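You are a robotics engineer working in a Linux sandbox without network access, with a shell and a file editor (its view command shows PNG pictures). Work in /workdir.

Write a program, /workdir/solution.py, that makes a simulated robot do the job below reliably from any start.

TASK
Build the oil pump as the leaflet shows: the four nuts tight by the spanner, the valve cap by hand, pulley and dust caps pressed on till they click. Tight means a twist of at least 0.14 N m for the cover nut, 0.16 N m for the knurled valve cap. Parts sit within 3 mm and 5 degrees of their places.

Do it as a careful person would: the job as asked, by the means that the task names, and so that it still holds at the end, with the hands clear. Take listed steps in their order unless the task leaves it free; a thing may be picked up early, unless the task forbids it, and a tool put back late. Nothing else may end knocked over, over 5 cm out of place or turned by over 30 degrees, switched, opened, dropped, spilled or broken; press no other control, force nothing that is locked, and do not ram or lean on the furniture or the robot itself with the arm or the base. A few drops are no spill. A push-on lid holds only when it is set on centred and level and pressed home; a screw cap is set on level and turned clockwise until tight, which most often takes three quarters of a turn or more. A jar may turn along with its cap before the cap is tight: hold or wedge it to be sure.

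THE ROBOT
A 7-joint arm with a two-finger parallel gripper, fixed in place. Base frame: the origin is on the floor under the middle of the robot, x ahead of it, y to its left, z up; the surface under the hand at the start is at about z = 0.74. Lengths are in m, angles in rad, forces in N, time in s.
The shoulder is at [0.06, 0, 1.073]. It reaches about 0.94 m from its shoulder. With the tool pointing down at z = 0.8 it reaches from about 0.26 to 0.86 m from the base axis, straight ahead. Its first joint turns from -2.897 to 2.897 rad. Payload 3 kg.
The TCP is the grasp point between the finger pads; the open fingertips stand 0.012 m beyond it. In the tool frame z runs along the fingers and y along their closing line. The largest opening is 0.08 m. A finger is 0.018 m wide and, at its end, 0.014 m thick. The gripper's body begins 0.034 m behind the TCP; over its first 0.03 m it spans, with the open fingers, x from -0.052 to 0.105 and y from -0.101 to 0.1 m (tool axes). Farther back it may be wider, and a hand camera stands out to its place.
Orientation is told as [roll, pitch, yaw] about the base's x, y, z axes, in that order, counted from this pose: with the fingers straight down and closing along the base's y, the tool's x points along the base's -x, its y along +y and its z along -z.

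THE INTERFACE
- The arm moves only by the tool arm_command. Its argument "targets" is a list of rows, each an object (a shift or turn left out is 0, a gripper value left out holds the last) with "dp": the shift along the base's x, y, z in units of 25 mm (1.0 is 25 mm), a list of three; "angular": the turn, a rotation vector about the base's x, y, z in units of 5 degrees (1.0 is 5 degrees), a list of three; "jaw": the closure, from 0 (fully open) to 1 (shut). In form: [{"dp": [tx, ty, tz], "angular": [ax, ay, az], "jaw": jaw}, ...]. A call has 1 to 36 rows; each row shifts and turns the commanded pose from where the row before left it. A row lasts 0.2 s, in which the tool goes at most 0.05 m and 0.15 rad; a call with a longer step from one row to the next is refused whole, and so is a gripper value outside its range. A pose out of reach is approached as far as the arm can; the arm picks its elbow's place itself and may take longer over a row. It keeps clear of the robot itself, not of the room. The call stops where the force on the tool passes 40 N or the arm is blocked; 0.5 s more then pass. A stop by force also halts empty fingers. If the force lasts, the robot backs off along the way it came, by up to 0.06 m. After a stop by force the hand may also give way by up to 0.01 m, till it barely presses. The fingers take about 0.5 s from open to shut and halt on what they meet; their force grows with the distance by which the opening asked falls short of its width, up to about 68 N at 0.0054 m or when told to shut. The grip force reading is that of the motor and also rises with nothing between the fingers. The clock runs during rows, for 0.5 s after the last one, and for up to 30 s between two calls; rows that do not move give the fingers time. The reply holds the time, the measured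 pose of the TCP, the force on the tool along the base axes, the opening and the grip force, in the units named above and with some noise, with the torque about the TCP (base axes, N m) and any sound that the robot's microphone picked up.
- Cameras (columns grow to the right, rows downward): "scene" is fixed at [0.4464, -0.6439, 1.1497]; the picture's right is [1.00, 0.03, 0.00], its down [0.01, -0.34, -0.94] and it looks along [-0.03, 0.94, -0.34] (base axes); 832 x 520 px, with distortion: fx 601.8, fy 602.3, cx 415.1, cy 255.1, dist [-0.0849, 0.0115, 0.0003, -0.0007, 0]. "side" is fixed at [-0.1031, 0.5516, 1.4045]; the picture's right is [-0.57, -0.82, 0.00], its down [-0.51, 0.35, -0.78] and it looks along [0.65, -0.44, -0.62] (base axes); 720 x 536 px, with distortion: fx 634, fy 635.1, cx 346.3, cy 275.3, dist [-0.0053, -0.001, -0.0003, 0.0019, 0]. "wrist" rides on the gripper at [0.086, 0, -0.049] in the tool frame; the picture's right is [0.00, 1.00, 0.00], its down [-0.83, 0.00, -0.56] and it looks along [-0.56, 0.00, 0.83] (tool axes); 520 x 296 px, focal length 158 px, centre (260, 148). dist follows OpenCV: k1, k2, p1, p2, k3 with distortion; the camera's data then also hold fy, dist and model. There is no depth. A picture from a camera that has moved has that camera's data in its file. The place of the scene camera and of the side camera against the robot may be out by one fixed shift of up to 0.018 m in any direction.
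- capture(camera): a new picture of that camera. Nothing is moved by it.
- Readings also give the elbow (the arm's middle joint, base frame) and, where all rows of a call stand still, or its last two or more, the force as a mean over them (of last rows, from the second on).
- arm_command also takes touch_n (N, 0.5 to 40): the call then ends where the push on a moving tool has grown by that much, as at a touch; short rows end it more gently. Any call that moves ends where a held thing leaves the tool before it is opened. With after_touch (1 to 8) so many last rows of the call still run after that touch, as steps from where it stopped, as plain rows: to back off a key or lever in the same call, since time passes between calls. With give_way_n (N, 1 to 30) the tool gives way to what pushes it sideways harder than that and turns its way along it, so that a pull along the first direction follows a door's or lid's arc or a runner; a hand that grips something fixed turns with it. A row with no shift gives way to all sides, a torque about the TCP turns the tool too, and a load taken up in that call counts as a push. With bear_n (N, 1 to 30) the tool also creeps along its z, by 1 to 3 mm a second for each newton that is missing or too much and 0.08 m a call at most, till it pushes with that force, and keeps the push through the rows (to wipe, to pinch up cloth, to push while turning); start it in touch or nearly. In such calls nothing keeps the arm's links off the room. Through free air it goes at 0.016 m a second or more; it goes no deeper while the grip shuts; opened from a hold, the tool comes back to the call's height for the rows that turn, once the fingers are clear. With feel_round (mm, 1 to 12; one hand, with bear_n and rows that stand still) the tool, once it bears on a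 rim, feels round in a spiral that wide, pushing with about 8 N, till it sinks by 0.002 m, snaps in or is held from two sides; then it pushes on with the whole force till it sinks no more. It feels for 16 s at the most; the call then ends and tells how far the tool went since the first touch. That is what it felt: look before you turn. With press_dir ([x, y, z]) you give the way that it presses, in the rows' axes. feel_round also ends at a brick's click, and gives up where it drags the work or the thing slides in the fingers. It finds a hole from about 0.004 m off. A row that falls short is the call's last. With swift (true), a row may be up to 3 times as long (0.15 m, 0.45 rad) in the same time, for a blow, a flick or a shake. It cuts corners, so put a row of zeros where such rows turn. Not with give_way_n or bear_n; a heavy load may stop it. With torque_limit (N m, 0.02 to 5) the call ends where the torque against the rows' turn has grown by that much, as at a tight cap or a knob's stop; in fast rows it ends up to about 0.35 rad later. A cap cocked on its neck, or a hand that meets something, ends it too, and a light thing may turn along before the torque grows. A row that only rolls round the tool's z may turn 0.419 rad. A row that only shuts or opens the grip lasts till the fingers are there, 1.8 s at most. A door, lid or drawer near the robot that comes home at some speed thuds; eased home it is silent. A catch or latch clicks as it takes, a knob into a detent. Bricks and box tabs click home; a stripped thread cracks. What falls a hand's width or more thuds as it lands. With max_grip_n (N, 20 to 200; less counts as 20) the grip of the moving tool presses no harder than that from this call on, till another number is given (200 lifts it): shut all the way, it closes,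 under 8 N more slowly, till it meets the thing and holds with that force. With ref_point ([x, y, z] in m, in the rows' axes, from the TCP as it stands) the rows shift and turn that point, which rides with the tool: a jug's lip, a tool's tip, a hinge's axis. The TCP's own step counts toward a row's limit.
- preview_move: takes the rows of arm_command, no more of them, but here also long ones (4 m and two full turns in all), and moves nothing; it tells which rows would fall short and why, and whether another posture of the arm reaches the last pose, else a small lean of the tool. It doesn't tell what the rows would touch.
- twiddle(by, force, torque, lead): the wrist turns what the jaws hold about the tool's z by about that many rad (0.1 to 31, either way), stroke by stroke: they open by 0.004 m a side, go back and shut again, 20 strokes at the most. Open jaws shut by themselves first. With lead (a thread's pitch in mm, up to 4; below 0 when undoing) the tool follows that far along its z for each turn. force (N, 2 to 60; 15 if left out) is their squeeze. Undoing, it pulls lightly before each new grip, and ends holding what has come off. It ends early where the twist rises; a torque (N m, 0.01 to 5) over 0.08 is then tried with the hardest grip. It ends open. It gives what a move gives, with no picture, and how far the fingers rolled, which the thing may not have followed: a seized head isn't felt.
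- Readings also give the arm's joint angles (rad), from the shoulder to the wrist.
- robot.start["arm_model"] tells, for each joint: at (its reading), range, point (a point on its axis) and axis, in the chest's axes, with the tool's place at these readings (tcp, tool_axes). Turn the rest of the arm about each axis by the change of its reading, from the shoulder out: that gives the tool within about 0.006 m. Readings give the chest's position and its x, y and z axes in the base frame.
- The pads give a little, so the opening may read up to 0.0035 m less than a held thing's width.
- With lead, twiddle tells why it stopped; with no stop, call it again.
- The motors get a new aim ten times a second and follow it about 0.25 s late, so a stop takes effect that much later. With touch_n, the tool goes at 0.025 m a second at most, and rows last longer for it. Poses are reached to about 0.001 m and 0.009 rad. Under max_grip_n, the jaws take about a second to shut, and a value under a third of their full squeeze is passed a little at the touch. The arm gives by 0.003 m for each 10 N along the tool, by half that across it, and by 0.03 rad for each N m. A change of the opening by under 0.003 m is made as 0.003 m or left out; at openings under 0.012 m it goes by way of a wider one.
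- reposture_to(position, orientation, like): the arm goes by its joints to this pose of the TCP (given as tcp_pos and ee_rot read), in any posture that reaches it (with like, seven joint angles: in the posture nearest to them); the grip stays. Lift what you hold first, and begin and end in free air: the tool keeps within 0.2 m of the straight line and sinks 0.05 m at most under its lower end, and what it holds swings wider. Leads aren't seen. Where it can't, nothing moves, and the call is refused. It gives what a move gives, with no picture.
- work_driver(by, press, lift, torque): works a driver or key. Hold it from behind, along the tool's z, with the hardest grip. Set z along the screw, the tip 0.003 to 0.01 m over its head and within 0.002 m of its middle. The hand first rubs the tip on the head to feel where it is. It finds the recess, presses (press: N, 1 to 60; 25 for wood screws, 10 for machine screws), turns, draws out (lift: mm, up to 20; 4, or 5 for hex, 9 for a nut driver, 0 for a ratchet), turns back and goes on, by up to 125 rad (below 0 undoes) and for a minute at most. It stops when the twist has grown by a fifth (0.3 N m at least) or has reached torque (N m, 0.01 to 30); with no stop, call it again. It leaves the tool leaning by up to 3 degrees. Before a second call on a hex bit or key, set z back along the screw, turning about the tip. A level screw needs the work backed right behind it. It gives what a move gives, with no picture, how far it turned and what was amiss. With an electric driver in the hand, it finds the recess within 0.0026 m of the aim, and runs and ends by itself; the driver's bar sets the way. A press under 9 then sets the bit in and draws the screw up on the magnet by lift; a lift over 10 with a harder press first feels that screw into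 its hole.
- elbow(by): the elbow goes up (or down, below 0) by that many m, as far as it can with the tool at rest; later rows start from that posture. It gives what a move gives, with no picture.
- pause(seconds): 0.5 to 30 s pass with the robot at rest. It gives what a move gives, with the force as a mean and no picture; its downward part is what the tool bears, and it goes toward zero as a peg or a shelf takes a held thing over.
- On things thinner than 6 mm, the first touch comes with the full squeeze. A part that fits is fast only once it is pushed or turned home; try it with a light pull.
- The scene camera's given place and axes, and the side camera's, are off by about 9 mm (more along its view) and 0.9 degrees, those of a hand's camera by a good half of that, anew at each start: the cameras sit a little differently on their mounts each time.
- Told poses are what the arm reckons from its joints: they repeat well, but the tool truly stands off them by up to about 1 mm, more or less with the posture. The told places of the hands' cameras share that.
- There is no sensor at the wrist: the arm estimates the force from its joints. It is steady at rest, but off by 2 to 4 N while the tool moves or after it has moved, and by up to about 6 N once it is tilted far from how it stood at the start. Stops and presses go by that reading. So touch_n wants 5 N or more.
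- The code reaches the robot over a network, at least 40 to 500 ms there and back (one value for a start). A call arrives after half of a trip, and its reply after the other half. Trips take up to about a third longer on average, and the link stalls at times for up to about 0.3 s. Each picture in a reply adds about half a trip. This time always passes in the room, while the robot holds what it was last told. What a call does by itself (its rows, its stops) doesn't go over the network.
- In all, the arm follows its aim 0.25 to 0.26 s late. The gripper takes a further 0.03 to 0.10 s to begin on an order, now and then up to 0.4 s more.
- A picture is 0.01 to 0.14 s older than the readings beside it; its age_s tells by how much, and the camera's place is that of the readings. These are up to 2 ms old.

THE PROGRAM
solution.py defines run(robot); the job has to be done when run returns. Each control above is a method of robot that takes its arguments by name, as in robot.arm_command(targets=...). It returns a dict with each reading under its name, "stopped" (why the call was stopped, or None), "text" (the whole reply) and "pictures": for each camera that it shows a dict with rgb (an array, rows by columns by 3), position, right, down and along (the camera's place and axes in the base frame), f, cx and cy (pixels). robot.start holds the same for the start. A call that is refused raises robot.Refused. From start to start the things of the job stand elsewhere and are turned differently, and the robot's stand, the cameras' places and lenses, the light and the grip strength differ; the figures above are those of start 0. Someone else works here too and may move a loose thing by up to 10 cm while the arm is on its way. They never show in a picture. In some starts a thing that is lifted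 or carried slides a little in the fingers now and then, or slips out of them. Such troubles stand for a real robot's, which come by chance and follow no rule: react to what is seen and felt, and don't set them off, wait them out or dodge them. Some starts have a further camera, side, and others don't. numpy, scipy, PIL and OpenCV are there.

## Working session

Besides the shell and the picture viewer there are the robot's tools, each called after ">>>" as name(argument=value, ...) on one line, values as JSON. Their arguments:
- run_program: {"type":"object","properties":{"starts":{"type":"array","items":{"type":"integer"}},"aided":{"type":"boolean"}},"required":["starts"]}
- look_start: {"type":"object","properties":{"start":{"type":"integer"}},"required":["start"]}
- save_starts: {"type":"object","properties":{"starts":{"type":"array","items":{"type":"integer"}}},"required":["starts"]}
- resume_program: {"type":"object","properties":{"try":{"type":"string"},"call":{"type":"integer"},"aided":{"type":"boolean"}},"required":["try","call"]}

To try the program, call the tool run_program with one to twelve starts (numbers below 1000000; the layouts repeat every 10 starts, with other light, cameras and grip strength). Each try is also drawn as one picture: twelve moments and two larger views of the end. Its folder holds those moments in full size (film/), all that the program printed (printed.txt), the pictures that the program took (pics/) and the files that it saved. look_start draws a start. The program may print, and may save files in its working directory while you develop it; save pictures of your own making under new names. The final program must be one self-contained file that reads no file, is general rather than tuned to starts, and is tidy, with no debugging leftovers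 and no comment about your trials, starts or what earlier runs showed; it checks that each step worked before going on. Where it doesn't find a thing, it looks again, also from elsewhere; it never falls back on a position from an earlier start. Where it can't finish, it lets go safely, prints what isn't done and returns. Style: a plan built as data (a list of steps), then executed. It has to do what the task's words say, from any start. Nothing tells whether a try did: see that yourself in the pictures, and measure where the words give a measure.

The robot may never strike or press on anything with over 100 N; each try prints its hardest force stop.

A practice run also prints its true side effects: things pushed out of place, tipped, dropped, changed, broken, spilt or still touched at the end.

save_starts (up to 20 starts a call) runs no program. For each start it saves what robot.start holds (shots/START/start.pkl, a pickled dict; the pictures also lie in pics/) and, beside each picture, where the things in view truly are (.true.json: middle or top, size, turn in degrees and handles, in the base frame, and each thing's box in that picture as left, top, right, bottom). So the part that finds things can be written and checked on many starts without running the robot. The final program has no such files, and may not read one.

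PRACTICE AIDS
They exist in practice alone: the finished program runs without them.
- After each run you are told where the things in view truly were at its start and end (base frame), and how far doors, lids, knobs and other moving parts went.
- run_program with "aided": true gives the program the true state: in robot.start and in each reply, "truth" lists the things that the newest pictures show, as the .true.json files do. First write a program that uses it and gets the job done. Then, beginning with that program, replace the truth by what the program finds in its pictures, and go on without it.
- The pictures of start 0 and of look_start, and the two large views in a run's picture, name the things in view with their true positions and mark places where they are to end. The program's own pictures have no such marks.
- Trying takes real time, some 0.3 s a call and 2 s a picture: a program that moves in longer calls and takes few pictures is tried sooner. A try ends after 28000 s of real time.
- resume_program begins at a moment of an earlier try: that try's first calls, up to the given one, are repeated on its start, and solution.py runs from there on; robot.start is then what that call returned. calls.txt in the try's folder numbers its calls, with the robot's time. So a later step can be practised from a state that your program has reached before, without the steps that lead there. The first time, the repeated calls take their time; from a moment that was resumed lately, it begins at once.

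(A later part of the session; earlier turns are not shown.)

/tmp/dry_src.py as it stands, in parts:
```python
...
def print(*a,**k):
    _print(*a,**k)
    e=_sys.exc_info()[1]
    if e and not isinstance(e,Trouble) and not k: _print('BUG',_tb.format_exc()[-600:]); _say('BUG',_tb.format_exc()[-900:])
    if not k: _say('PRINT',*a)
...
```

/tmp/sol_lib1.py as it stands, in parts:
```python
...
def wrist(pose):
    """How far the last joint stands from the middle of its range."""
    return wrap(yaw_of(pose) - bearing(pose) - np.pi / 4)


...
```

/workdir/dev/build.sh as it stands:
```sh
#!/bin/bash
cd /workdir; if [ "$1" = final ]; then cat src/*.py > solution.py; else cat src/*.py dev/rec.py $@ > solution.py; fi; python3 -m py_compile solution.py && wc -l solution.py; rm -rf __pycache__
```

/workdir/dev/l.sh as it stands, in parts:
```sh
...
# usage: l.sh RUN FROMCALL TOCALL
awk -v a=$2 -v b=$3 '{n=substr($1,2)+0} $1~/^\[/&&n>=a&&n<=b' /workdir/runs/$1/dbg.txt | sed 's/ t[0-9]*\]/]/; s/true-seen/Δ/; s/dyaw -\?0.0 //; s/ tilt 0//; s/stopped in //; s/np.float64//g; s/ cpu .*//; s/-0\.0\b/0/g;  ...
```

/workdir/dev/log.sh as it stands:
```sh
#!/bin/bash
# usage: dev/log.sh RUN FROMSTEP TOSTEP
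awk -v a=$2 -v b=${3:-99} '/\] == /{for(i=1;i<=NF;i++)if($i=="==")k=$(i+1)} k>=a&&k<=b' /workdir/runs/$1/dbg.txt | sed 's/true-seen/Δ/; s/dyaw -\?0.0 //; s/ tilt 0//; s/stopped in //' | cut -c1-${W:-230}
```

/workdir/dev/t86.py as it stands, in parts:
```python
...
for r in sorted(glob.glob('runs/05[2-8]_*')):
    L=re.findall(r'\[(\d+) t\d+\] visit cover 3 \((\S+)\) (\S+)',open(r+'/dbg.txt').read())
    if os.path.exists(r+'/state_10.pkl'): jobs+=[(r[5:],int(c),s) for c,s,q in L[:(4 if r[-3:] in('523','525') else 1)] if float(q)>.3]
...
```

```bash
cd /workdir; W=170 dev/log.sh 059_start525 0 | grep -v "grasp None" | head -50; W=170 dev/log.sh 060_start523 0 | grep -v "grasp None" | head -30
```

```text
[511 t0] == 10 set on the cover (0, 0) cpu 1 real 611
[573 t951] visit cover 3 (-53.3,137.7,20.3|92.0|-48.0,-166.5) 1.11 
[582 t971] took (-53.2,137.6,20.4|92.7|-48.9,-166.2) 1.11  hand (-53.6,135.7,32.9|-119.9|0.3,5.0) hold (-1.6,-0.1,3.1|-166.2|-20.3,-167.3) w57.8
[584 t977] hold seen [0.3, -0.1, -0.1] [-0.3, -0.1, -0.1] 0.87  w57.8 
[587 t983] put down (18.0,-149.9,24.9|104.1|-43.6,-167.8) hand (18.4,-150.6,51.9|-105.0|0.1,5.0)
[595 t996] visit cover 3 (18.0,-149.0,20.3|-71.8|49.8,166.2) 1.07 
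[603 t1015] took (18.0,-149.0,20.2|-72.0|49.5,166.3) 1.06  hand (7.5,-189.4,37.5|-104.1|2.3,54.8) hold (-22.8,0.0,-34.8|0.0|0.0,118.8) w58.0
[604 t1018]    stop: row 13: the held thing left the tool   z109.7 [-1.8, 2.5, 0.4] w0.0
[604 t1018] put down (138.1,-127.2,0.0|75.1) hand (22.3,-163.3,109.7|-116.2|2.3,-22.3)
[604 t1018] PRINT set on the cover: the part has slipped out of the fingers
[625 t1046] visit pulley 1 (-179.4,-14.8,14.0|0.0) 1.10 
[625 t1046] candidates cover [('(2.4,-182.1,8.9|-114.1|1.8,-6.3)', np.float64(0.69))]
[631 t1082] visit cover 3 (2.6,-180.6,20.6|109.5|-64.4,-160.8) 0.81 
[631 t1082] searched (27.2,-157.0,68.9|-113.2|3.8,96.4) missing [] last ('cover', '(2.6,-180.6,20.6|109.5|-64.4,-160.8)', np.float64(0.81)) cpu 86
[645 t1101] visit cover 3 (2.6,-180.6,20.7|112.3|-68.4,-159.2) 0.81 
[655 t1122] took (2.7,-180.5,20.6|105.9|-59.1,-162.7) 0.80  hand (-13.7,-217.9,38.2|-112.5|2.7,54.3) hold (-22.7,-0.0,-34.4|180.0|0.0,-118.8) w58.0
[657 t1127] hold seen [1.4, 0.3, -0.8] [0.3, -0.4, -0.3] 0.57  w58.0 
[660 t1132] put down (24.0,-143.9,49.9|52.8|-2.8,-63.2) hand (32.7,-131.5,127.5|-130.1|2.5,-55.4)
[666 t1141] visit cover 3 (16.5,-149.3,57.1|46.7|-10.3,116.7) 0.17 
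[666 t1141] PRINT the cover has left its place
[684 t1169] candidates cover [('(31.8,-133.2,0.0|-125.4)', np.float64(1.04))]
[690 t1205] visit cover 3 (31.8,-133.2,0.0|-125.6) 1.02 
[690 t1205] searched (16.5,-149.3,57.1|46.7|-10.3,116.7) missing [] last ('cover', '(31.8,-133.2,0.0|-125.6)', np.float64(1.02)) cpu 175
[692 t1210] visit cover 1 (31.9,-133.4,0.0|-125.5) 1.05 
[692 t1210] grasp (31.9,-133.4,14.0|54.5) -> (0.0,0.0,76.0|180.0)
[701 t1224] took (31.9,-133.1,0.0|-125.5) 1.00  hand (31.5,-133.3,30.4|54.6) hold (-0.3,0.0,-14.1|-180.0) w57.8
[703 t1230] hold seen [0.9, 0.1, -0.4] [-0.0, -0.2, 0.1] 0.87  w57.8 
[706 t1237]    stop: row 17: touch   z86.2 [-0.5, 1.2, -5.2] w57.8
[707 t1255] lowered True (0.0,-0.0,61.7|-1.3) [-0.51  1.45  2.17]
[713 t1262] seated True (0.0,0.0,62.0|-1.3) 1.00 
[713 t1262] end real 564 MB 248
[328 t0] == 7 set in the long gear (-15, 0) cpu 1 real 281
[390 t638] visit long gear 3 (-58.7,-142.0,25.2|-96.9|0.0,104.5) 0.87 
[399 t668] visit piston 3 (35.4,-162.4,5.9|121.9|-0.0,90.0) 0.62 
[404 t682] took (-59.0,-141.7,25.2|-96.9|0.0,104.5) 0.88  hand (-66.5,-208.7,30.4|-97.1|0.2,44.6) hold (-54.3,0.0,-40.7|0.0|0.0,60.0) w10.6
[408 t692] put down (-51.3,-148.6,0.0|-150.0) hand (-49.0,-148.2,101.3|-150.1|0.1,-54.7)
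[416 t705] visit long gear 3 (-51.2,-148.6,0.0|83.9) 1.12 
[416 t705] grasp (-51.2,-148.6,72.0|173.9) -> (-15.0,0.0,99.0|165.0)
[423 t728] took (-51.2,-148.6,0.0|83.9) 1.12  hand (-51.2,-149.3,87.7|173.8) hold (-0.0,0.0,-71.4|-90.0) w10.6
[429 t741] lowered True (-15.2,-0.1,27.4|74.9|0.3,0.1) [ 0.   1.4 -2. ]
[435 t749] seated True (-15.0,0.0,27.0|75.2) 1.15 
[435 t749] end real 146 MB 196
```

```bash
cd /workdir && (python3 dev/dry.py 13 - | tail -2 & timeout 200 python3 dev/dry.py 11 3 | tail -3; wait); awk 'length>120' src/*.py; dev/build.sh final; cp -r src dev/old/src_061; cp solution.py dev/old/solution_061.py; python3 -m pyflakes solution.py 2>&1 | head; grep -n "open(\|pickle\|truth\|_say\|dev" solution.py; grep -n "#" solution.py | grep -iE "start|run|trial|try|tried"
```

```text
the pump is built
world 13 time 1467 calls 1026 cpu 5
press on a dust cap: the part has slipped out of the fingers
the pump is built
world 11 time 3344 calls 2519 cpu 84
2023 solution.py
python3.13: No module named pyflakes
1232:    entry: float = 0.0          # where it first meets the pump,
1995:TRIES, PATIENCE = 12, 1800      # how often and for how many seconds a step is tried
```

>>> run_program(starts=[112,113,114,115,116,117,118,119,120,121])

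```text
start 112: the program ran to its end; ended at 1935 s after 1359 calls; force stops 0; side effects: none; picture: runs/061_start112/film.png
truly, at the start (base frame, m): bronze bush middle [0.623, 0.42, 0.763], turned -89.0 degrees; dowel pin middle [0.358, 0.016, 0.765], turned -88.0 degrees; bronze bush middle [0.415, 0.245, 0.749], turned 75.0 degrees; dowel pin middle [0.36, -0.036, 0.765], turned -88.0 degrees; shaft seal middle [0.418, 0.089, 0.745], turned 160.0 degrees; gear chamber middle [0.399, 0.505, 0.764], turned -89.0 degrees; copper gasket middle [0.499, 0.506, 0.767], turned -89.0 degrees; pump cover middle [0.604, 0.507, 0.764], turned -89.0 degrees; long-shaft gear middle [0.594, 0.231, 0.779], turned 73.0 degrees; short-shaft gear middle [0.338, 0.225, 0.763], turned 140.0 degrees; valve piston middle [0.705, 0.212, 0.748], turned 122.0 degrees; valve spring middle [0.357, 0.11, 0.751], turned -161.0 degrees; cover nut middle [0.396, 0.161, 0.745], turned 112.0 degrees; cover nut middle [0.41, -0.034, 0.759], turned -88.0 degrees; cover nut middle [0.535, 0.138, 0.755], turned -107.0 degrees; cover nut middle [0.46, -0.032, 0.759], turned -88.0 degrees
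truly, at the end (base frame, m): bronze bush middle [0.535, 0.229, 0.771], turned -75.0 degrees; dowel pin middle [0.535, 0.286, 0.789], turned -134.0 degrees; bronze bush middle [0.535, 0.259, 0.771], turned 75.0 degrees; dowel pin middle [0.535, 0.202, 0.789], turned -133.0 degrees; shaft seal middle [0.535, 0.26, 0.823], turned 178.0 degrees; gear chamber middle [0.535, 0.244, 0.79], turned -90.0 degrees; copper gasket middle [0.535, 0.244, 0.801], turned -90.0 degrees; pump cover middle [0.535, 0.245, 0.812], turned -90.0 degrees; long-shaft gear middle [0.535, 0.259, 0.806], turned 120.0 degrees; short-shaft gear middle [0.535, 0.229, 0.79], turned 135.0 degrees; valve piston middle [0.535, 0.162, 0.768], turned 141.0 degrees; valve spring middle [0.535, 0.162, 0.787], turned -161.0 degrees; cover nut middle [0.554, 0.202, 0.819], turned 82.0 degrees; cover nut middle [0.516, 0.202, 0.819], turned -152.0 degrees; cover nut middle [0.516, 0.286, 0.819], turned -109.0 degrees; cover nut middle [0.554, 0.286, 0.819], turned -117.0 degrees
the pump is built

start 113: the program ran to its end; ended at 2329 s after 1577 calls; force stops 0; side effects: none; picture: runs/061_start113/film.png
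truly, at the start (base frame, m): bronze bush middle [0.724, 0.442, 0.763], turned -91.0 degrees; dowel pin middle [0.463, 0.045, 0.765], turned -92.0 degrees; bronze bush middle [0.496, 0.221, 0.749], turned 92.0 degrees; dowel pin middle [0.461, -0.007, 0.765], turned -92.0 degrees; shaft seal middle [0.687, 0.284, 0.745], turned 22.0 degrees; gear chamber middle [0.503, 0.533, 0.764], turned -91.0 degrees; copper gasket middle [0.603, 0.531, 0.767], turned -91.0 degrees; pump cover middle [0.708, 0.529, 0.764], turned -91.0 degrees; long-shaft gear middle [0.506, 0.272, 0.779], turned -73.0 degrees; short-shaft gear middle [0.395, 0.182, 0.763], turned -58.0 degrees; valve piston middle [0.441, 0.268, 0.748], turned -139.0 degrees; valve spring middle [0.773, -0.024, 0.751], turned 66.0 degrees; cover nut middle [0.444, 0.233, 0.745], turned 113.0 degrees; cover nut middle [0.511, -0.01, 0.759], turned -92.0 degrees; cover nut middle [0.563, 0.04, 0.759], turned -92.0 degrees; cover nut middle [0.561, -0.012, 0.759], turned -92.0 degrees
truly, at the end (base frame, m): bronze bush middle [0.585, 0.229, 0.771], turned -75.0 degrees; dowel pin middle [0.585, 0.286, 0.789], turned -136.0 degrees; bronze bush middle [0.585, 0.259, 0.771], turned 165.0 degrees; dowel pin middle [0.585, 0.202, 0.789], turned -136.0 degrees; shaft seal middle [0.586, 0.259, 0.823], turned -70.0 degrees; gear chamber middle [0.585, 0.245, 0.79], turned -90.0 degrees; copper gasket middle [0.585, 0.244, 0.801], turned -90.0 degrees; pump cover middle [0.586, 0.245, 0.812], turned -90.0 degrees; long-shaft gear middle [0.585, 0.259, 0.806], turned -75.0 degrees; short-shaft gear middle [0.585, 0.23, 0.79], turned -60.0 degrees; valve piston middle [0.585, 0.162, 0.768], turned -152.0 degrees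; valve spring middle [0.585, 0.161, 0.787], turned -22.0 degrees; cover nut middle [0.604, 0.202, 0.819], turned 81.0 degrees; cover nut middle [0.566, 0.202, 0.819], turned -148.0 degrees; cover nut middle [0.566, 0.286, 0.819], turned -43.0 degrees; cover nut middle [0.604, 0.286, 0.819], turned -116.0 degrees
set in a dowel: the part has slipped out of the fingers
set in the spring: the spring is not where it was
the spring has left its place
set in the spring: the part has slipped out of the fingers
set in the spring: the spring is not where it was
the spring has left its place
the pump is built

start 114: the program ran to its end; ended at 2252 s after 1348 calls; force stops 0; side effects: none; picture: runs/061_start114/film.png
truly, at the start (base frame, m): bronze bush middle [0.255, 0.436, 0.749], turned -83.0 degrees; dowel pin middle [0.332, 0.33, 0.765], turned -53.0 degrees; bronze bush middle [0.108, 0.412, 0.749], turned 50.0 degrees; dowel pin middle [0.363, 0.288, 0.765], turned -53.0 degrees; shaft seal middle [0.371, 0.545, 0.745], turned -152.0 degrees; gear chamber middle [-0.046, 0.66, 0.764], turned -50.0 degrees; copper gasket middle [0.03, 0.725, 0.767], turned -50.0 degrees; pump cover middle [0.11, 0.793, 0.764], turned -49.0 degrees; long-shaft gear middle [0.172, 0.45, 0.779], turned 105.0 degrees; short-shaft gear middle [0.079, 0.622, 0.767], turned -50.0 degrees; valve piston middle [0.292, 0.634, 0.748], turned 5.0 degrees; valve spring middle [0.403, 0.629, 0.751], turned 117.0 degrees; cover nut middle [0.176, 0.38, 0.745], turned -99.0 degrees; cover nut middle [0.403, 0.318, 0.759], turned -53.0 degrees; cover nut middle [0.412, 0.39, 0.759], turned -53.0 degrees; cover nut middle [0.443, 0.348, 0.759], turned -53.0 degrees
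truly, at the end (base frame, m): bronze bush middle [0.266, 0.562, 0.771], turned 1.0 degrees; dowel pin middle [0.247, 0.581, 0.789], turned -94.0 degrees; bronze bush middle [0.288, 0.54, 0.771], turned 22.0 degrees; dowel pin middle [0.307, 0.521, 0.789], turned -95.0 degrees; shaft seal middle [0.266, 0.562, 0.823], turned 105.0 degrees; gear chamber middle [0.277, 0.551, 0.79], turned -45.0 degrees; copper gasket middle [0.277, 0.551, 0.801], turned -45.0 degrees; pump cover middle [0.277, 0.551, 0.812], turned -45.0 degrees; long-shaft gear middle [0.266, 0.562, 0.806], turned 107.0 degrees; short-shaft gear middle [0.288, 0.54, 0.79], turned -60.0 degrees; valve piston middle [0.334, 0.492, 0.768], turned -118.0 degrees; valve spring middle [0.335, 0.493, 0.787], turned 146.0 degrees; cover nut middle [0.32, 0.535, 0.819], turned -119.0 degrees; cover nut middle [0.293, 0.508, 0.819], turned -114.0 degrees; cover nut middle [0.233, 0.567, 0.819], turned 3.0 degrees; cover nut middle [0.26, 0.594, 0.819], turned -77.0 degrees
the pump is built

start 115: the program ran to its end; ended at 2055 s after 1453 calls; force stops 0; side effects: none; picture: runs/061_start115/film.png
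truly, at the start (base frame, m): bronze bush middle [0.152, 0.77, 0.763], turned -48.0 degrees; dowel pin middle [0.316, 0.336, 0.765], turned -37.0 degrees; bronze bush middle [0.162, 0.572, 0.759], turned -88.0 degrees; dowel pin middle [0.358, 0.304, 0.765], turned -37.0 degrees; shaft seal middle [0.361, 0.678, 0.745], turned 26.0 degrees; gear chamber middle [-0.072, 0.687, 0.764], turned -48.0 degrees; copper gasket middle [0.003, 0.754, 0.767], turned -48.0 degrees; pump cover middle [0.081, 0.823, 0.764], turned -48.0 degrees; long-shaft gear middle [0.307, 0.621, 0.779], turned 53.0 degrees; short-shaft gear middle [0.16, 0.449, 0.763], turned -35.0 degrees; valve piston middle [0.19, 0.399, 0.748], turned 80.0 degrees; valve spring middle [0.086, 0.5, 0.751], turned 56.0 degrees; cover nut middle [0.347, 0.376, 0.759], turned -37.0 degrees; cover nut middle [0.388, 0.344, 0.759], turned -37.0 degrees; cover nut middle [0.277, 0.512, 0.755], turned -53.0 degrees; cover nut middle [0.418, 0.384, 0.759], turned -37.0 degrees
truly, at the end (base frame, m): bronze bush middle [0.252, 0.576, 0.771], turned -48.0 degrees; dowel pin middle [0.212, 0.616, 0.789], turned -95.0 degrees; bronze bush middle [0.231, 0.597, 0.771], turned -118.0 degrees; dowel pin middle [0.271, 0.557, 0.789], turned -88.0 degrees; shaft seal middle [0.23, 0.597, 0.823], turned 45.0 degrees; gear chamber middle [0.241, 0.587, 0.79], turned -45.0 degrees; copper gasket middle [0.241, 0.586, 0.801], turned -45.0 degrees; pump cover middle [0.241, 0.587, 0.812], turned -45.0 degrees; long-shaft gear middle [0.231, 0.597, 0.806], turned 59.0 degrees; short-shaft gear middle [0.252, 0.576, 0.79], turned -45.0 degrees; valve piston middle [0.299, 0.529, 0.768], turned 106.0 degrees; valve spring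 middle [0.3, 0.528, 0.787], turned 26.0 degrees; cover nut middle [0.198, 0.602, 0.819], turned -7.0 degrees; cover nut middle [0.257, 0.543, 0.819], turned -107.0 degrees; cover nut middle [0.284, 0.57, 0.819], turned -60.0 degrees; cover nut middle [0.225, 0.629, 0.819], turned -72.0 degrees
set in the piston: the part has slipped out of the fingers
the pump is built

start 116: the program ran to its end; ended at 2198 s after 1423 calls; force stops 0; side effects: none; picture: runs/061_start116/film.png
truly, at the start (base frame, m): bronze bush middle [0.466, 0.557, 0.749], turned 88.0 degrees; dowel pin middle [0.435, 0.31, 0.765], turned -53.0 degrees; bronze bush middle [0.278, 0.429, 0.749], turned 39.0 degrees; dowel pin middle [0.466, 0.268, 0.765], turned -53.0 degrees; shaft seal middle [0.474, 0.436, 0.751], turned -117.0 degrees; gear chamber middle [0.087, 0.601, 0.764], turned -39.0 degrees; copper gasket middle [0.15, 0.679, 0.767], turned -39.0 degrees; pump cover middle [0.216, 0.76, 0.764], turned -39.0 degrees; long-shaft gear middle [0.219, 0.403, 0.779], turned -172.0 degrees; short-shaft gear middle [0.297, 0.324, 0.763], turned 134.0 degrees; valve piston middle [0.503, 0.492, 0.748], turned -94.0 degrees; valve spring middle [0.332, 0.553, 0.761], turned -137.0 degrees; cover nut middle [0.264, 0.363, 0.745], turned -119.0 degrees; cover nut middle [0.507, 0.298, 0.759], turned -53.0 degrees; cover nut middle [0.429, 0.429, 0.755], turned 150.0 degrees; cover nut middle [0.547, 0.328, 0.759], turned -53.0 degrees
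truly, at the end (base frame, m): bronze bush middle [0.393, 0.505, 0.771], turned 135.0 degrees; dowel pin middle [0.353, 0.545, 0.789], turned -95.0 degrees; bronze bush middle [0.372, 0.526, 0.771], turned 96.0 degrees; dowel pin middle [0.413, 0.486, 0.789], turned -85.0 degrees; shaft seal middle [0.372, 0.526, 0.823], turned -82.0 degrees; gear chamber middle [0.383, 0.516, 0.79], turned -45.0 degrees; copper gasket middle [0.383, 0.516, 0.801], turned -45.0 degrees; pump cover middle [0.383, 0.516, 0.812], turned -45.0 degrees; long-shaft gear middle [0.372, 0.526, 0.806], turned -179.0 degrees; short-shaft gear middle [0.393, 0.505, 0.79], turned 165.0 degrees; valve piston middle [0.44, 0.458, 0.768], turned -37.0 degrees; valve spring middle [0.44, 0.458, 0.787], turned -146.0 degrees; cover nut middle [0.339, 0.532, 0.819], turned -46.0 degrees; cover nut middle [0.399, 0.472, 0.819], turned -95.0 degrees; cover nut middle [0.426, 0.499, 0.819], turned 171.0 degrees; cover nut middle [0.366, 0.559, 0.819], turned -80.0 degrees
the bush has left its place
the pump is built

start 117: the program ran to its end; ended at 2008 s after 1397 calls; force stops 0; side effects: none; picture: runs/061_start117/film.png
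truly, at the start (base frame, m): bronze bush middle [0.27, 0.743, 0.763], turned -43.0 degrees; dowel pin middle [0.397, 0.235, 0.765], turned -32.0 degrees; bronze bush middle [0.243, 0.513, 0.759], turned -160.0 degrees; dowel pin middle [0.441, 0.207, 0.765], turned -32.0 degrees; shaft seal middle [0.257, 0.335, 0.745], turned -35.0 degrees; gear chamber middle [0.163, 0.424, 0.75], turned 17.0 degrees; copper gasket middle [0.123, 0.712, 0.767], turned -43.0 degrees; pump cover middle [0.194, 0.789, 0.764], turned -43.0 degrees; long-shaft gear middle [0.132, 0.561, 0.783], turned -43.0 degrees; short-shaft gear middle [0.31, 0.378, 0.763], turned 168.0 degrees; valve piston middle [0.483, 0.588, 0.748], turned 61.0 degrees; valve spring middle [0.378, 0.594, 0.751], turned -134.0 degrees; cover nut middle [0.423, 0.277, 0.759], turned -32.0 degrees; cover nut middle [0.467, 0.25, 0.759], turned -32.0 degrees; cover nut middle [0.363, 0.416, 0.755], turned 29.0 degrees; cover nut middle [0.494, 0.292, 0.759], turned -32.0 degrees
truly, at the end (base frame, m): bronze bush middle [0.323, 0.505, 0.771], turned -10.0 degrees; dowel pin middle [0.282, 0.545, 0.789], turned -62.0 degrees; bronze bush middle [0.301, 0.526, 0.771], turned -129.0 degrees; dowel pin middle [0.342, 0.486, 0.789], turned -62.0 degrees; shaft seal middle [0.301, 0.526, 0.823], turned -18.0 degrees; gear chamber middle [0.312, 0.516, 0.79], turned -45.0 degrees; copper gasket middle [0.312, 0.516, 0.801], turned -45.0 degrees; pump cover middle [0.312, 0.516, 0.812], turned -45.0 degrees; long-shaft gear middle [0.301, 0.526, 0.806], turned -60.0 degrees; short-shaft gear middle [0.323, 0.505, 0.79], turned -165.0 degrees; valve piston middle [0.37, 0.457, 0.768], turned 91.0 degrees; valve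 spring middle [0.37, 0.457, 0.787], turned 131.0 degrees; cover nut middle [0.269, 0.532, 0.819], turned 52.0 degrees; cover nut middle [0.328, 0.472, 0.819], turned -47.0 degrees; cover nut middle [0.355, 0.499, 0.819], turned 44.0 degrees; cover nut middle [0.296, 0.559, 0.819], turned -18.0 degrees
the bush has left its place
the pump is built

start 118: the program ran to its end; ended at 2157 s after 1435 calls; force stops 0; side effects: none; picture: runs/061_start118/film.png
truly, at the start (base frame, m): bronze bush middle [-0.001, 0.44, 0.749], turned 106.0 degrees; dowel pin middle [0.304, 0.307, 0.765], turned -46.0 degrees; bronze bush middle [0.307, 0.495, 0.759], turned 64.0 degrees; dowel pin middle [0.34, 0.269, 0.765], turned -46.0 degrees; shaft seal middle [0.21, 0.357, 0.745], turned 126.0 degrees; gear chamber middle [-0.052, 0.65, 0.764], turned -43.0 degrees; copper gasket middle [0.016, 0.723, 0.767], turned -43.0 degrees; pump cover middle [0.088, 0.799, 0.764], turned -43.0 degrees; long-shaft gear middle [0.185, 0.457, 0.779], turned -79.0 degrees; short-shaft gear middle [0.275, 0.59, 0.763], turned 28.0 degrees; valve piston middle [0.13, 0.387, 0.748], turned -134.0 degrees; valve spring middle [0.313, 0.622, 0.751], turned -31.0 degrees; cover nut middle [0.154, 0.354, 0.745], turned -91.0 degrees; cover nut middle [0.377, 0.303, 0.759], turned -46.0 degrees; cover nut middle [0.248, 0.447, 0.755], turned -85.0 degrees; cover nut middle [0.413, 0.338, 0.759], turned -46.0 degrees
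truly, at the end (base frame, m): bronze bush middle [0.252, 0.505, 0.771], turned 90.0 degrees; dowel pin middle [0.212, 0.545, 0.789], turned -91.0 degrees; bronze bush middle [0.231, 0.526, 0.771], turned 79.0 degrees; dowel pin middle [0.271, 0.486, 0.789], turned -91.0 degrees; shaft seal middle [0.231, 0.526, 0.823], turned 137.0 degrees; gear chamber middle [0.241, 0.515, 0.79], turned -45.0 degrees; copper gasket middle [0.241, 0.515, 0.801], turned -45.0 degrees; pump cover middle [0.242, 0.516, 0.812], turned -45.0 degrees; long-shaft gear middle [0.231, 0.526, 0.806], turned -74.0 degrees; short-shaft gear middle [0.252, 0.505, 0.79], turned -60.0 degrees; valve piston middle [0.299, 0.458, 0.768], turned -148.0 degrees; valve spring middle [0.299, 0.458, 0.787], turned -102.0 degrees; cover nut middle [0.198, 0.532, 0.819], turned -61.0 degrees; cover nut middle [0.257, 0.472, 0.819], turned -105.0 degrees; cover nut middle [0.284, 0.499, 0.819], turned -111.0 degrees; cover nut middle [0.225, 0.559, 0.819], turned -75.0 degrees
tighten a nut: the part has slipped out of the fingers
the pump is built

start 119: the program ran to its end; ended at 2095 s after 1390 calls; force stops 0; side effects: none; picture: runs/061_start119/film.png
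truly, at the start (base frame, m): bronze bush middle [0.687, 0.3, 0.749], turned 175.0 degrees; dowel pin middle [0.406, 0.088, 0.765], turned -91.0 degrees; bronze bush middle [0.389, 0.233, 0.749], turned -171.0 degrees; dowel pin middle [0.405, 0.036, 0.765], turned -91.0 degrees; shaft seal middle [0.665, 0.148, 0.745], turned -20.0 degrees; gear chamber middle [0.415, 0.583, 0.764], turned -90.0 degrees; copper gasket middle [0.515, 0.583, 0.767], turned -90.0 degrees; pump cover middle [0.62, 0.583, 0.764], turned -90.0 degrees; long-shaft gear middle [0.414, 0.373, 0.779], turned 52.0 degrees; short-shaft gear middle [0.639, 0.333, 0.763], turned 90.0 degrees; valve piston middle [0.602, 0.258, 0.748], turned -141.0 degrees; valve spring middle [0.629, 0.193, 0.751], turned -175.0 degrees; cover nut middle [0.456, 0.087, 0.759], turned -91.0 degrees; cover nut middle [0.455, 0.035, 0.759], turned -91.0 degrees; cover nut middle [0.51, 0.218, 0.755], turned -34.0 degrees; cover nut middle [0.505, 0.034, 0.759], turned -91.0 degrees
truly, at the end (base frame, m): bronze bush middle [0.535, 0.309, 0.771], turned -109.0 degrees; dowel pin middle [0.535, 0.336, 0.789], turned -152.0 degrees; bronze bush middle [0.535, 0.279, 0.771], turned -157.0 degrees; dowel pin middle [0.535, 0.252, 0.789], turned -137.0 degrees; shaft seal middle [0.535, 0.309, 0.823], turned 7.0 degrees; gear chamber middle [0.536, 0.294, 0.79], turned -90.0 degrees; copper gasket middle [0.536, 0.294, 0.801], turned -90.0 degrees; pump cover middle [0.535, 0.294, 0.812], turned -91.0 degrees; long-shaft gear middle [0.535, 0.308, 0.806], turned 30.0 degrees; short-shaft gear middle [0.535, 0.279, 0.79], turned 45.0 degrees; valve piston middle [0.535, 0.212, 0.768], turned 121.0 degrees;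 valve spring middle [0.535, 0.212, 0.787], turned -115.0 degrees; cover nut middle [0.516, 0.336, 0.819], turned -52.0 degrees; cover nut middle [0.516, 0.252, 0.819], turned -157.0 degrees; cover nut middle [0.554, 0.252, 0.819], turned -113.0 degrees; cover nut middle [0.554, 0.336, 0.819], turned -134.0 degrees
the pump is built

start 120: the program ran to its end; ended at 2197 s after 1377 calls; force stops 2, the hardest at 40 N; side effects: none; picture: runs/061_start120/film.png
truly, at the start (base frame, m): bronze bush middle [0.61, 0.187, 0.749], turned 179.0 degrees; dowel pin middle [0.356, -0.103, 0.765], turned -85.0 degrees; bronze bush middle [0.646, 0.154, 0.749], turned -109.0 degrees; dowel pin middle [0.361, -0.155, 0.765], turned -85.0 degrees; shaft seal middle [0.582, -0.002, 0.745], turned -87.0 degrees; gear chamber middle [0.353, 0.446, 0.764], turned -96.0 degrees; copper gasket middle [0.452, 0.436, 0.767], turned -96.0 degrees; pump cover middle [0.557, 0.426, 0.764], turned -96.0 degrees; long-shaft gear middle [0.404, 0.104, 0.779], turned -151.0 degrees; short-shaft gear middle [0.325, 0.126, 0.763], turned 132.0 degrees; valve piston middle [0.359, 0.238, 0.748], turned -173.0 degrees; valve spring middle [0.51, -0.141, 0.765], turned -85.0 degrees; cover nut middle [0.406, -0.099, 0.759], turned -85.0 degrees; cover nut middle [0.411, -0.15, 0.759], turned -85.0 degrees; cover nut middle [0.462, 0.058, 0.755], turned 43.0 degrees; cover nut middle [0.46, -0.146, 0.759], turned -85.0 degrees
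truly, at the end (base frame, m): bronze bush middle [0.485, 0.159, 0.771], turned -151.0 degrees; dowel pin middle [0.485, 0.186, 0.789], turned -110.0 degrees; bronze bush middle [0.485, 0.129, 0.771], turned -45.0 degrees; dowel pin middle [0.485, 0.102, 0.789], turned -101.0 degrees; shaft seal middle [0.485, 0.159, 0.823], turned -39.0 degrees; gear chamber middle [0.485, 0.144, 0.79], turned -90.0 degrees; copper gasket middle [0.486, 0.144, 0.801], turned -90.0 degrees; pump cover middle [0.486, 0.144, 0.812], turned -90.0 degrees; long-shaft gear middle [0.486, 0.159, 0.806], turned -151.0 degrees; short-shaft gear middle [0.485, 0.129, 0.79], turned 75.0 degrees; valve piston middle [0.485, 0.062, 0.768], turned 150.0 degrees; valve spring middle [0.485, 0.062, 0.787], turned -54.0 degrees; cover nut middle [0.466, 0.186, 0.819], turned 27.0 degrees; cover nut middle [0.466, 0.102, 0.819], turned -82.0 degrees; cover nut middle [0.504, 0.102, 0.819], turned 71.0 degrees; cover nut middle [0.504, 0.186, 0.819], turned -60.0 degrees
the pump is built

start 121: the program ran to its end; ended at 2321 s after 1402 calls; force stops 1, the hardest at 40 N; side effects: none; picture: runs/061_start121/film.png
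truly, at the start (base frame, m): bronze bush middle [0.559, 0.029, 0.749], turned 125.0 degrees; dowel pin middle [0.331, -0.173, 0.765], turned -131.0 degrees; bronze bush middle [0.706, -0.175, 0.749], turned 93.0 degrees; dowel pin middle [0.296, -0.212, 0.765], turned -131.0 degrees; shaft seal middle [0.541, -0.165, 0.755], turned -139.0 degrees; gear chamber middle [0.748, 0.157, 0.764], turned -138.0 degrees; copper gasket middle [0.815, 0.082, 0.767], turned -138.0 degrees; pump cover middle [0.885, 0.004, 0.764], turned -138.0 degrees; long-shaft gear middle [0.468, -0.035, 0.779], turned 45.0 degrees; short-shaft gear middle [0.681, -0.243, 0.763], turned -40.0 degrees; valve piston middle [0.496, -0.088, 0.748], turned -50.0 degrees; valve spring middle [0.469, -0.105, 0.751], turned -87.0 degrees; cover nut middle [0.416, -0.071, 0.745], turned 152.0 degrees; cover nut middle [0.334, -0.245, 0.759], turned -131.0 degrees; cover nut middle [0.406, -0.239, 0.759], turned -131.0 degrees; cover nut middle [0.371, -0.278, 0.759], turned -131.0 degrees
truly, at the end (base frame, m): bronze bush middle [0.611, -0.146, 0.771], turned 112.0 degrees; dowel pin middle [0.652, -0.106, 0.789], turned 172.0 degrees; bronze bush middle [0.632, -0.125, 0.771], turned 22.0 degrees; dowel pin middle [0.592, -0.165, 0.789], turned -164.0 degrees; shaft seal middle [0.633, -0.125, 0.823], turned 102.0 degrees; gear chamber middle [0.622, -0.135, 0.79], turned -135.0 degrees; copper gasket middle [0.622, -0.135, 0.801], turned -135.0 degrees; pump cover middle [0.622, -0.135, 0.812], turned -135.0 degrees; long-shaft gear middle [0.633, -0.125, 0.806], turned 30.0 degrees; short-shaft gear middle [0.612, -0.146, 0.79], turned -134.0 degrees; valve piston middle [0.564, -0.193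, 0.768], turned -41.0 degrees; valve spring middle [0.563, -0.193, 0.787], turned -85.0 degrees; cover nut middle [0.605, -0.178, 0.819], turned 103.0 degrees; cover nut middle [0.578, -0.151, 0.819], turned 179.0 degrees; cover nut middle [0.638, -0.092, 0.819], turned -85.0 degrees; cover nut middle [0.665, -0.119, 0.819], turned -163.0 degrees
set in the short gear: the part has slipped out of the fingers
the pump is built
```

```bash
cd /workdir; cat dev/ends.py; python3 dev/ends.py 061; ls runs/061_start120 runs/061_start120/film; ls runs/061_start120/pics | head -4; grep -n -i "stop\|force" runs/061_start120/calls.txt runs/061_start121/calls.txt | head; head -5 runs/061_start120/calls.txt; cmp solution.py runs/061_start120/solution.py && echo same
```

```text
import sys,glob,cv2,numpy as np
ims=[]
for r in sorted(glob.glob(f'runs/{sys.argv[1]}_start*')):
    im=cv2.imread(sorted(glob.glob(r+'/film/*.png'))[-1]); h,w=im.shape[:2]
    im=cv2.resize(im[int(h*.3):,int(w*.15):int(w*.9)],(520,303),interpolation=cv2.INTER_AREA); cv2.putText(im,r.split('start')[1],(5,22),0,.8,(0,255,255),2); ims.append(im)
ims+=[ims[0]*0]*(-len(ims)%3)
cv2.imwrite('v/a.png',np.vstack([np.hstack(ims[i:i+3]) for i in range(0,len(ims),3)]))
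runs/061_start120:
calls.txt
film
film.png
pics
printed.txt
solution.py

runs/061_start120/film:
00_0s.png
01_52s.png
02_139s.png
03_231s.png
04_354s.png
05_542s.png
06_748s.png
07_970s.png
08_1198s.png
09_1475s.png
10_1820s.png
11_2197s.png
000_scene.json
000_scene.png
000_side.json
000_side.png
1 1.9 s arm_command
2 2.1 s capture
3 7.0 s arm_command
4 7.2 s capture
5 10.5 s arm_command
same
```

View /workdir/v/a.png

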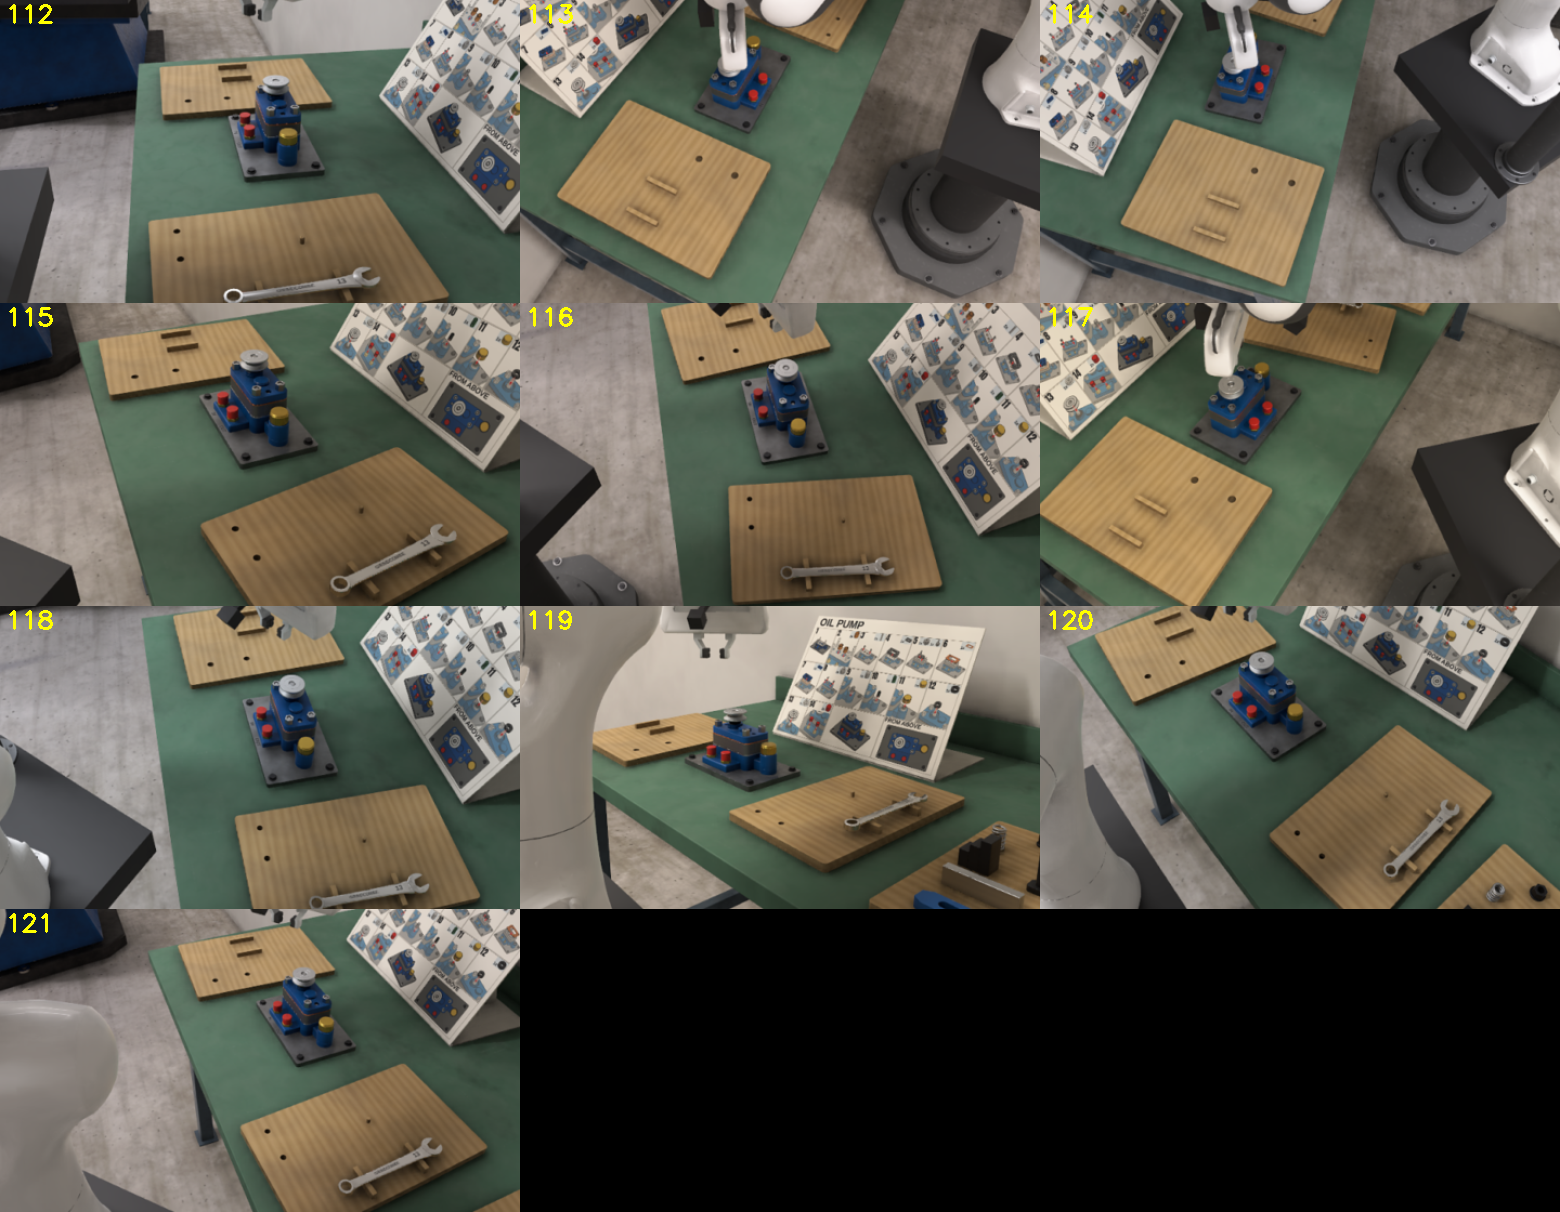

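```bash
cd /workdir && for r in runs/05[13579]_* runs/056_* runs/058_*; do grep -H -B2 -A1 "passed its limit" $r/dbg.txt | sed 's#runs/##; s#/dbg.txt##; s/stopped in //; s/the force on the tool passed its limit at/F/; s/(the readings[^)]*)//' | cut -c1-150; done | head -90
```

```text
053_start60-[109 t156] hold seen [1.3, -0.1, -0.6] [0.1, -2.2, -0.0] 0.71  w16.7 
053_start60-[113 t161]    stop: row 4: touch   z64.1 [0.4, -1.0, 0.9] w16.7
053_start60:[114 t163]    stop: row 3: F 40 N    z52.3 [-0.3, -0.6, 0.4] w16.7
053_start60-[114 t163] lowered True (-15.1,-0.1,28.0|30.3) [-0.01 -0.4   4.41]
053_start60:[115 t164]    stop: row 1: F 40 N    z52.5 [0.8, 0.3, 0.4] w20.7
053_start60-[120 t170] seated True (-15.0,0.0,22.0|30.3) 1.00 
055_start72-[223 t410] PRINT move parts out of the corners of the pump: the fingers did not close well on the nut
055_start72-[238 t432] visit nut 3 (79.9,-0.8,48.8|2.8|15.2,18.7) 0.62 
055_start72:[244 t448]    stop: row 1: F 40 N    z66.1 [-1.0, -1.8, 0.7] w8.3
055_start72-[245 t449] dbg take TypeError("'NoneType' object is not subscriptable")
055_start75-[1058 t1709] corner (-42.0,19.0,80.0|-29.1) 114.0 
055_start75-[1060 t1716] hold seen [0.0, -0.0, -0.0] [-0.0, 0.0, -0.0] 0.92  w12.3 (12.5,0.0,-15.9|0.1|0.6,-0.4)
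055_start75:[1067 t1730]    stop: row 9: F 40 N    z87.3 [-1.8, -0.1, -1.6] w12.3
055_start75-[1068 t1731] SPANNER JAM
058_start523-[896 t1647] visit nut 3 (41.7,18.6,83.0|90.8) 0.88 
058_start523-[896 t1647] grasp (41.7,18.6,97.4|-179.2) -> (42.0,19.0,95.6|180.0)
058_start523:[905 t1664]    stop: row 1: F 40 N    z99.3 [2.9, 0.7, -1.8] w12.0
058_start523-[905 t1664] took (42.1,18.7,83.0|90.7) 0.87  hand (42.7,19.0,99.3|-179.1|0.2,0.2) hold (0.3,0.0,-14.4|-90.0) w12.0
058_start524-[1084 t1610] took (71.3,63.0,0.0|0.0) 0.82  hand (71.2,62.9,33.7|-90.1|-0.3,-21.8) hold (-7.0,0.0,-17.8|90.0|22.0,-0.0) w20.5
058_start524-[1089 t1621]    stop: row 11: touch   z106.2 [-1.1, 2.1, -0.1] w20.5
058_start524:[1090 t1626]    stop: row 3: F 40 N    z98.1 [-0.3, 2.1, 2.6] w20.5
058_start524-[1090 t1626] lowered True (-15.8,-0.1,79.0|-105.0|0.5,0.1) [-0.32 -0.24  8.35]
058_start527-[68 t81] == 1 move parts out of the corners of the pump (0, 0) cpu 43 real 203
058_start527-[78 t122] visit bush 1 (-47.6,-50.9,10.0|0.0) 1.15 
058_start527:[85 t135]    stop: row 1: F 40 N    z35.4 [-1.1, 0.0, 5.3] w16.3
058_start527-[86 t136] took (-47.7,-50.6,10.0|0.0) 1.04  hand (-50.0,-55.5,51.4|-142.2|0.3,10.0) hold (-0.2,-0.0,-25.9|142.5|-6.1,7.9) w17.4
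058_start528-[843 t1244]    stop: row 4: touch   z65.4 [0.6, -1.9, 0.5] w25.5
058_start528-[846 t1247] window [213. 150.]
058_start528:[875 t1297]    stop: row 1: F 40 N    z63.6 [1.7, -0.9, -0.5] w25.5
058_start528-[900 t1340]    stop: row 6: the torque grew by the amount asked   z63.3 [1.3, -0.3, -0.3] w25.9
058_start529-[446 t642] visit gasket 1 (-58.3,-133.8,0.0|-75.0) 1.00 
058_start529-[446 t642] grasp (-58.3,-133.8,12.6|105.0) -> (0.0,0.0,77.1|180.0)
058_start529:[452 t649]    stop: row 1: F 40 N    z12.3 [-0.6, -0.6, -2.3] w59.6
058_start529-[453 t650] took (-58.4,-133.9,0.0|-75.1) 0.98  hand (-58.7,-133.7,28.1|105.0) hold (-0.4,0.0,-12.3|-180.0) w59.6
--
058_start529-[499 t735] visit gasket 1 (-58.6,-134.3,0.0|-75.3) 1.00 
058_start529-[499 t735] grasp (-58.6,-134.3,12.6|104.7) -> (0.0,0.0,77.1|180.0)
058_start529:[505 t742]    stop: row 3: F 40 N    z12.2 [-2.3, -0.2, -2.8] w68.4
058_start529-[507 t744] took (-58.7,-134.5,0.0|-75.4) 0.98  hand (-58.8,-134.8,28.4|104.8) hold (0.0,0.0,-12.2|-180.0) w57.2
--
058_start529-[1051 t1601] took (146.4,130.0,0.0|-0.0) 1.03  hand (146.6,129.8,31.4|135.2|-0.3,0.1) hold (-0.3,0.0,-16.2|-135.0) w20.8
058_start529-[1057 t1612]    stop: row 11: touch   z104.5 [-2.8, -0.2, -2.5] w20.8
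058_start529:[1058 t1616]    stop: row 3: F 40 N    z94.9 [-0.3, -0.8, -0.7] w20.8
058_start529-[1058 t1616] lowered True (-15.3,-0.3,78.7|30.0|-0.4,-0.2) [-1.8  -1.12  4.26]
```

```bash
cd /workdir && cat > dev/t89.py <<'E'
import sys,re,json,glob
for run in sys.argv[1:]:
    C=[(int(l.split()[0]),float(l.split()[1]),l.split()[3]) for l in open(f'runs/{run}/calls.txt')]
    print(run,len(glob.glob(f'runs/{run}/pics/*wrist.json')),sum(c[2]=='capture' for c in C))
    out=[]; n=0; t0=0
    for k,t,name in C:
        if name=='capture':
            if n>1: out.append(f'{k-n}:{n}/{last-t0:.0f}')
            n=0; t0=t
        else: n+=1; last=t
    print(' '.join(out))
E
python3 dev/t89.py 061_start120 057_start110 061_start121 057_start111; ls runs/061_start120/pics | tail -3; cat runs/061_start120/pics/$(ls runs/061_start120/pics | grep json | tail -1)
```

```text
061_start120 236 235
77:2/7 80:9/17 96:3/8 100:2/4 103:11/19 127:2/4 130:12/36 155:2/4 158:11/20 182:2/4 185:14/24 212:2/4 215:5/10 221:8/16 242:2/4 245:11/20 269:2/6 272:13/24 298:2/4 301:5/10 307:7/14 327:2/4 330:5/10 336:8/16 355:3/7 359:2/4 362:55/105 430:2/3 433:119/183 565:2/3 568:121/186 702:2/4 705:56/111 776:2/4 779:6/12 788:35/56 826:22/38 851:24/40 878:21/36 902:20/34 925:13/23 941:18/32 962:21/36 986:22/38 1011:19/34 1033:35/57 1071:22/38 1094:4/7 1109:2/4 1112:14/23 1139:2/4 1142:12/21 1167:2/4 1170:71/136 1252:3/6 1256:2/4 1259:10/19 1272:8/16 1287:3/6 1291:2/4 1294:16/31 1321:3/7 1325:2/4 1328:14/27 1353:3/9 1357:2/4 1360:14/28
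057_start110 262 261
77:2/5 80:9/14 98:2/3 101:2/4 110:3/6 138:3/5 142:2/3 145:13/19 171:2/4 174:10/16 197:2/4 200:11/18 226:2/3 229:12/18 254:2/3 257:6/10 264:7/13 284:2/4 287:11/18 311:2/6 314:26/57 349:2/6 352:12/20 377:2/4 380:5/9 386:8/14 407:2/3 410:5/9 416:8/14 435:3/6 439:2/5 442:54/94 507:3/6 511:2/3 514:121/167 648:2/3 651:121/163 785:2/3 788:57/100 860:2/4 863:6/10 872:35/50 910:24/36 937:23/34 963:21/32 987:20/30 1010:13/20 1026:18/28 1047:21/32 1071:22/33 1096:21/32 1120:34/49 1157:26/39 1184:4/7 1199:2/4 1202:13/20 1228:2/4 1231:11/17 1255:2/4 1258:74/123 1345:2/3 1348:14/21 1365:7/13 1379:3/6 1383:2/4 1386:13/24 1410:3/6 1414:2/3 1417:13/22 1441:3/8 1445:2/4 1448:12/24
061_start121 255 254
77:2/8 80:10/18 103:2/4 106:14/23 133:2/4 136:10/19 159:2/4 162:10/19 185:2/4 188:5/11 194:8/16 215:2/5 220:11/23 244:2/4 247:9/15 305:2/14 308:9/21 318:2/4 321:13/25 347:2/4 350:6/12 357:8/16 378:2/4 381:6/12 388:9/21 410:2/5 413:55/109 481:2/4 484:120/186 617:2/4 620:120/188 753:2/4 756:55/110 826:2/3 829:6/12 838:37/61 878:20/36 901:22/38 926:20/35 949:21/36 973:15/27 991:30/51 1024:27/47 1054:38/64 1095:20/35 1116:4/7 1131:2/4 1134:13/21 1160:2/4 1163:11/19 1187:2/4 1190:75/139 1278:2/8 1281:14/26 1298:7/16 1314:2/4 1317:18/39 1348:2/6 1351:16/31 1378:3/7 1382:2/4 1385:14/27
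057_start111 228 227
77:2/7 80:12/20 105:2/4 108:12/19 133:2/4 136:13/23 162:2/4 165:13/22 191:2/4 194:5/10 200:7/14 220:2/5 223:13/23 249:2/4 252:12/22 277:2/4 280:5/10 286:8/15 307:2/4 310:8/15 319:5/12 337:2/5 340:57/106 410:2/4 413:119/174 545:2/4 548:117/181 678:2/4 681:54/104 750:2/3 753:5/10 761:40/62 804:19/33 826:24/39 853:20/34 876:20/34 899:15/25 917:29/46 949:21/35 973:19/32 995:36/57 1034:22/36 1057:4/7 1072:2/4 1075:11/17 1099:2/4 1102:16/25 1131:2/4 1134:75/131 1222:2/4 1225:14/23 1242:9/17 1260:2/4 1263:15/30 1291:2/6 1294:15/28 1322:2/4 1325:12/26
996_wrist.png
999_wrist.json
999_wrist.png
{"position": [0.666, 0.1226, 0.8942], "right": [-0.4244, -0.9054, -0.0085], "down": [-0.7431, 0.3429, 0.5746], "along": [-0.5174, 0.2502, -0.8184], "f": 158.2, "cx": 260.0, "cy": 148.0, "age_s": 0.042}
```

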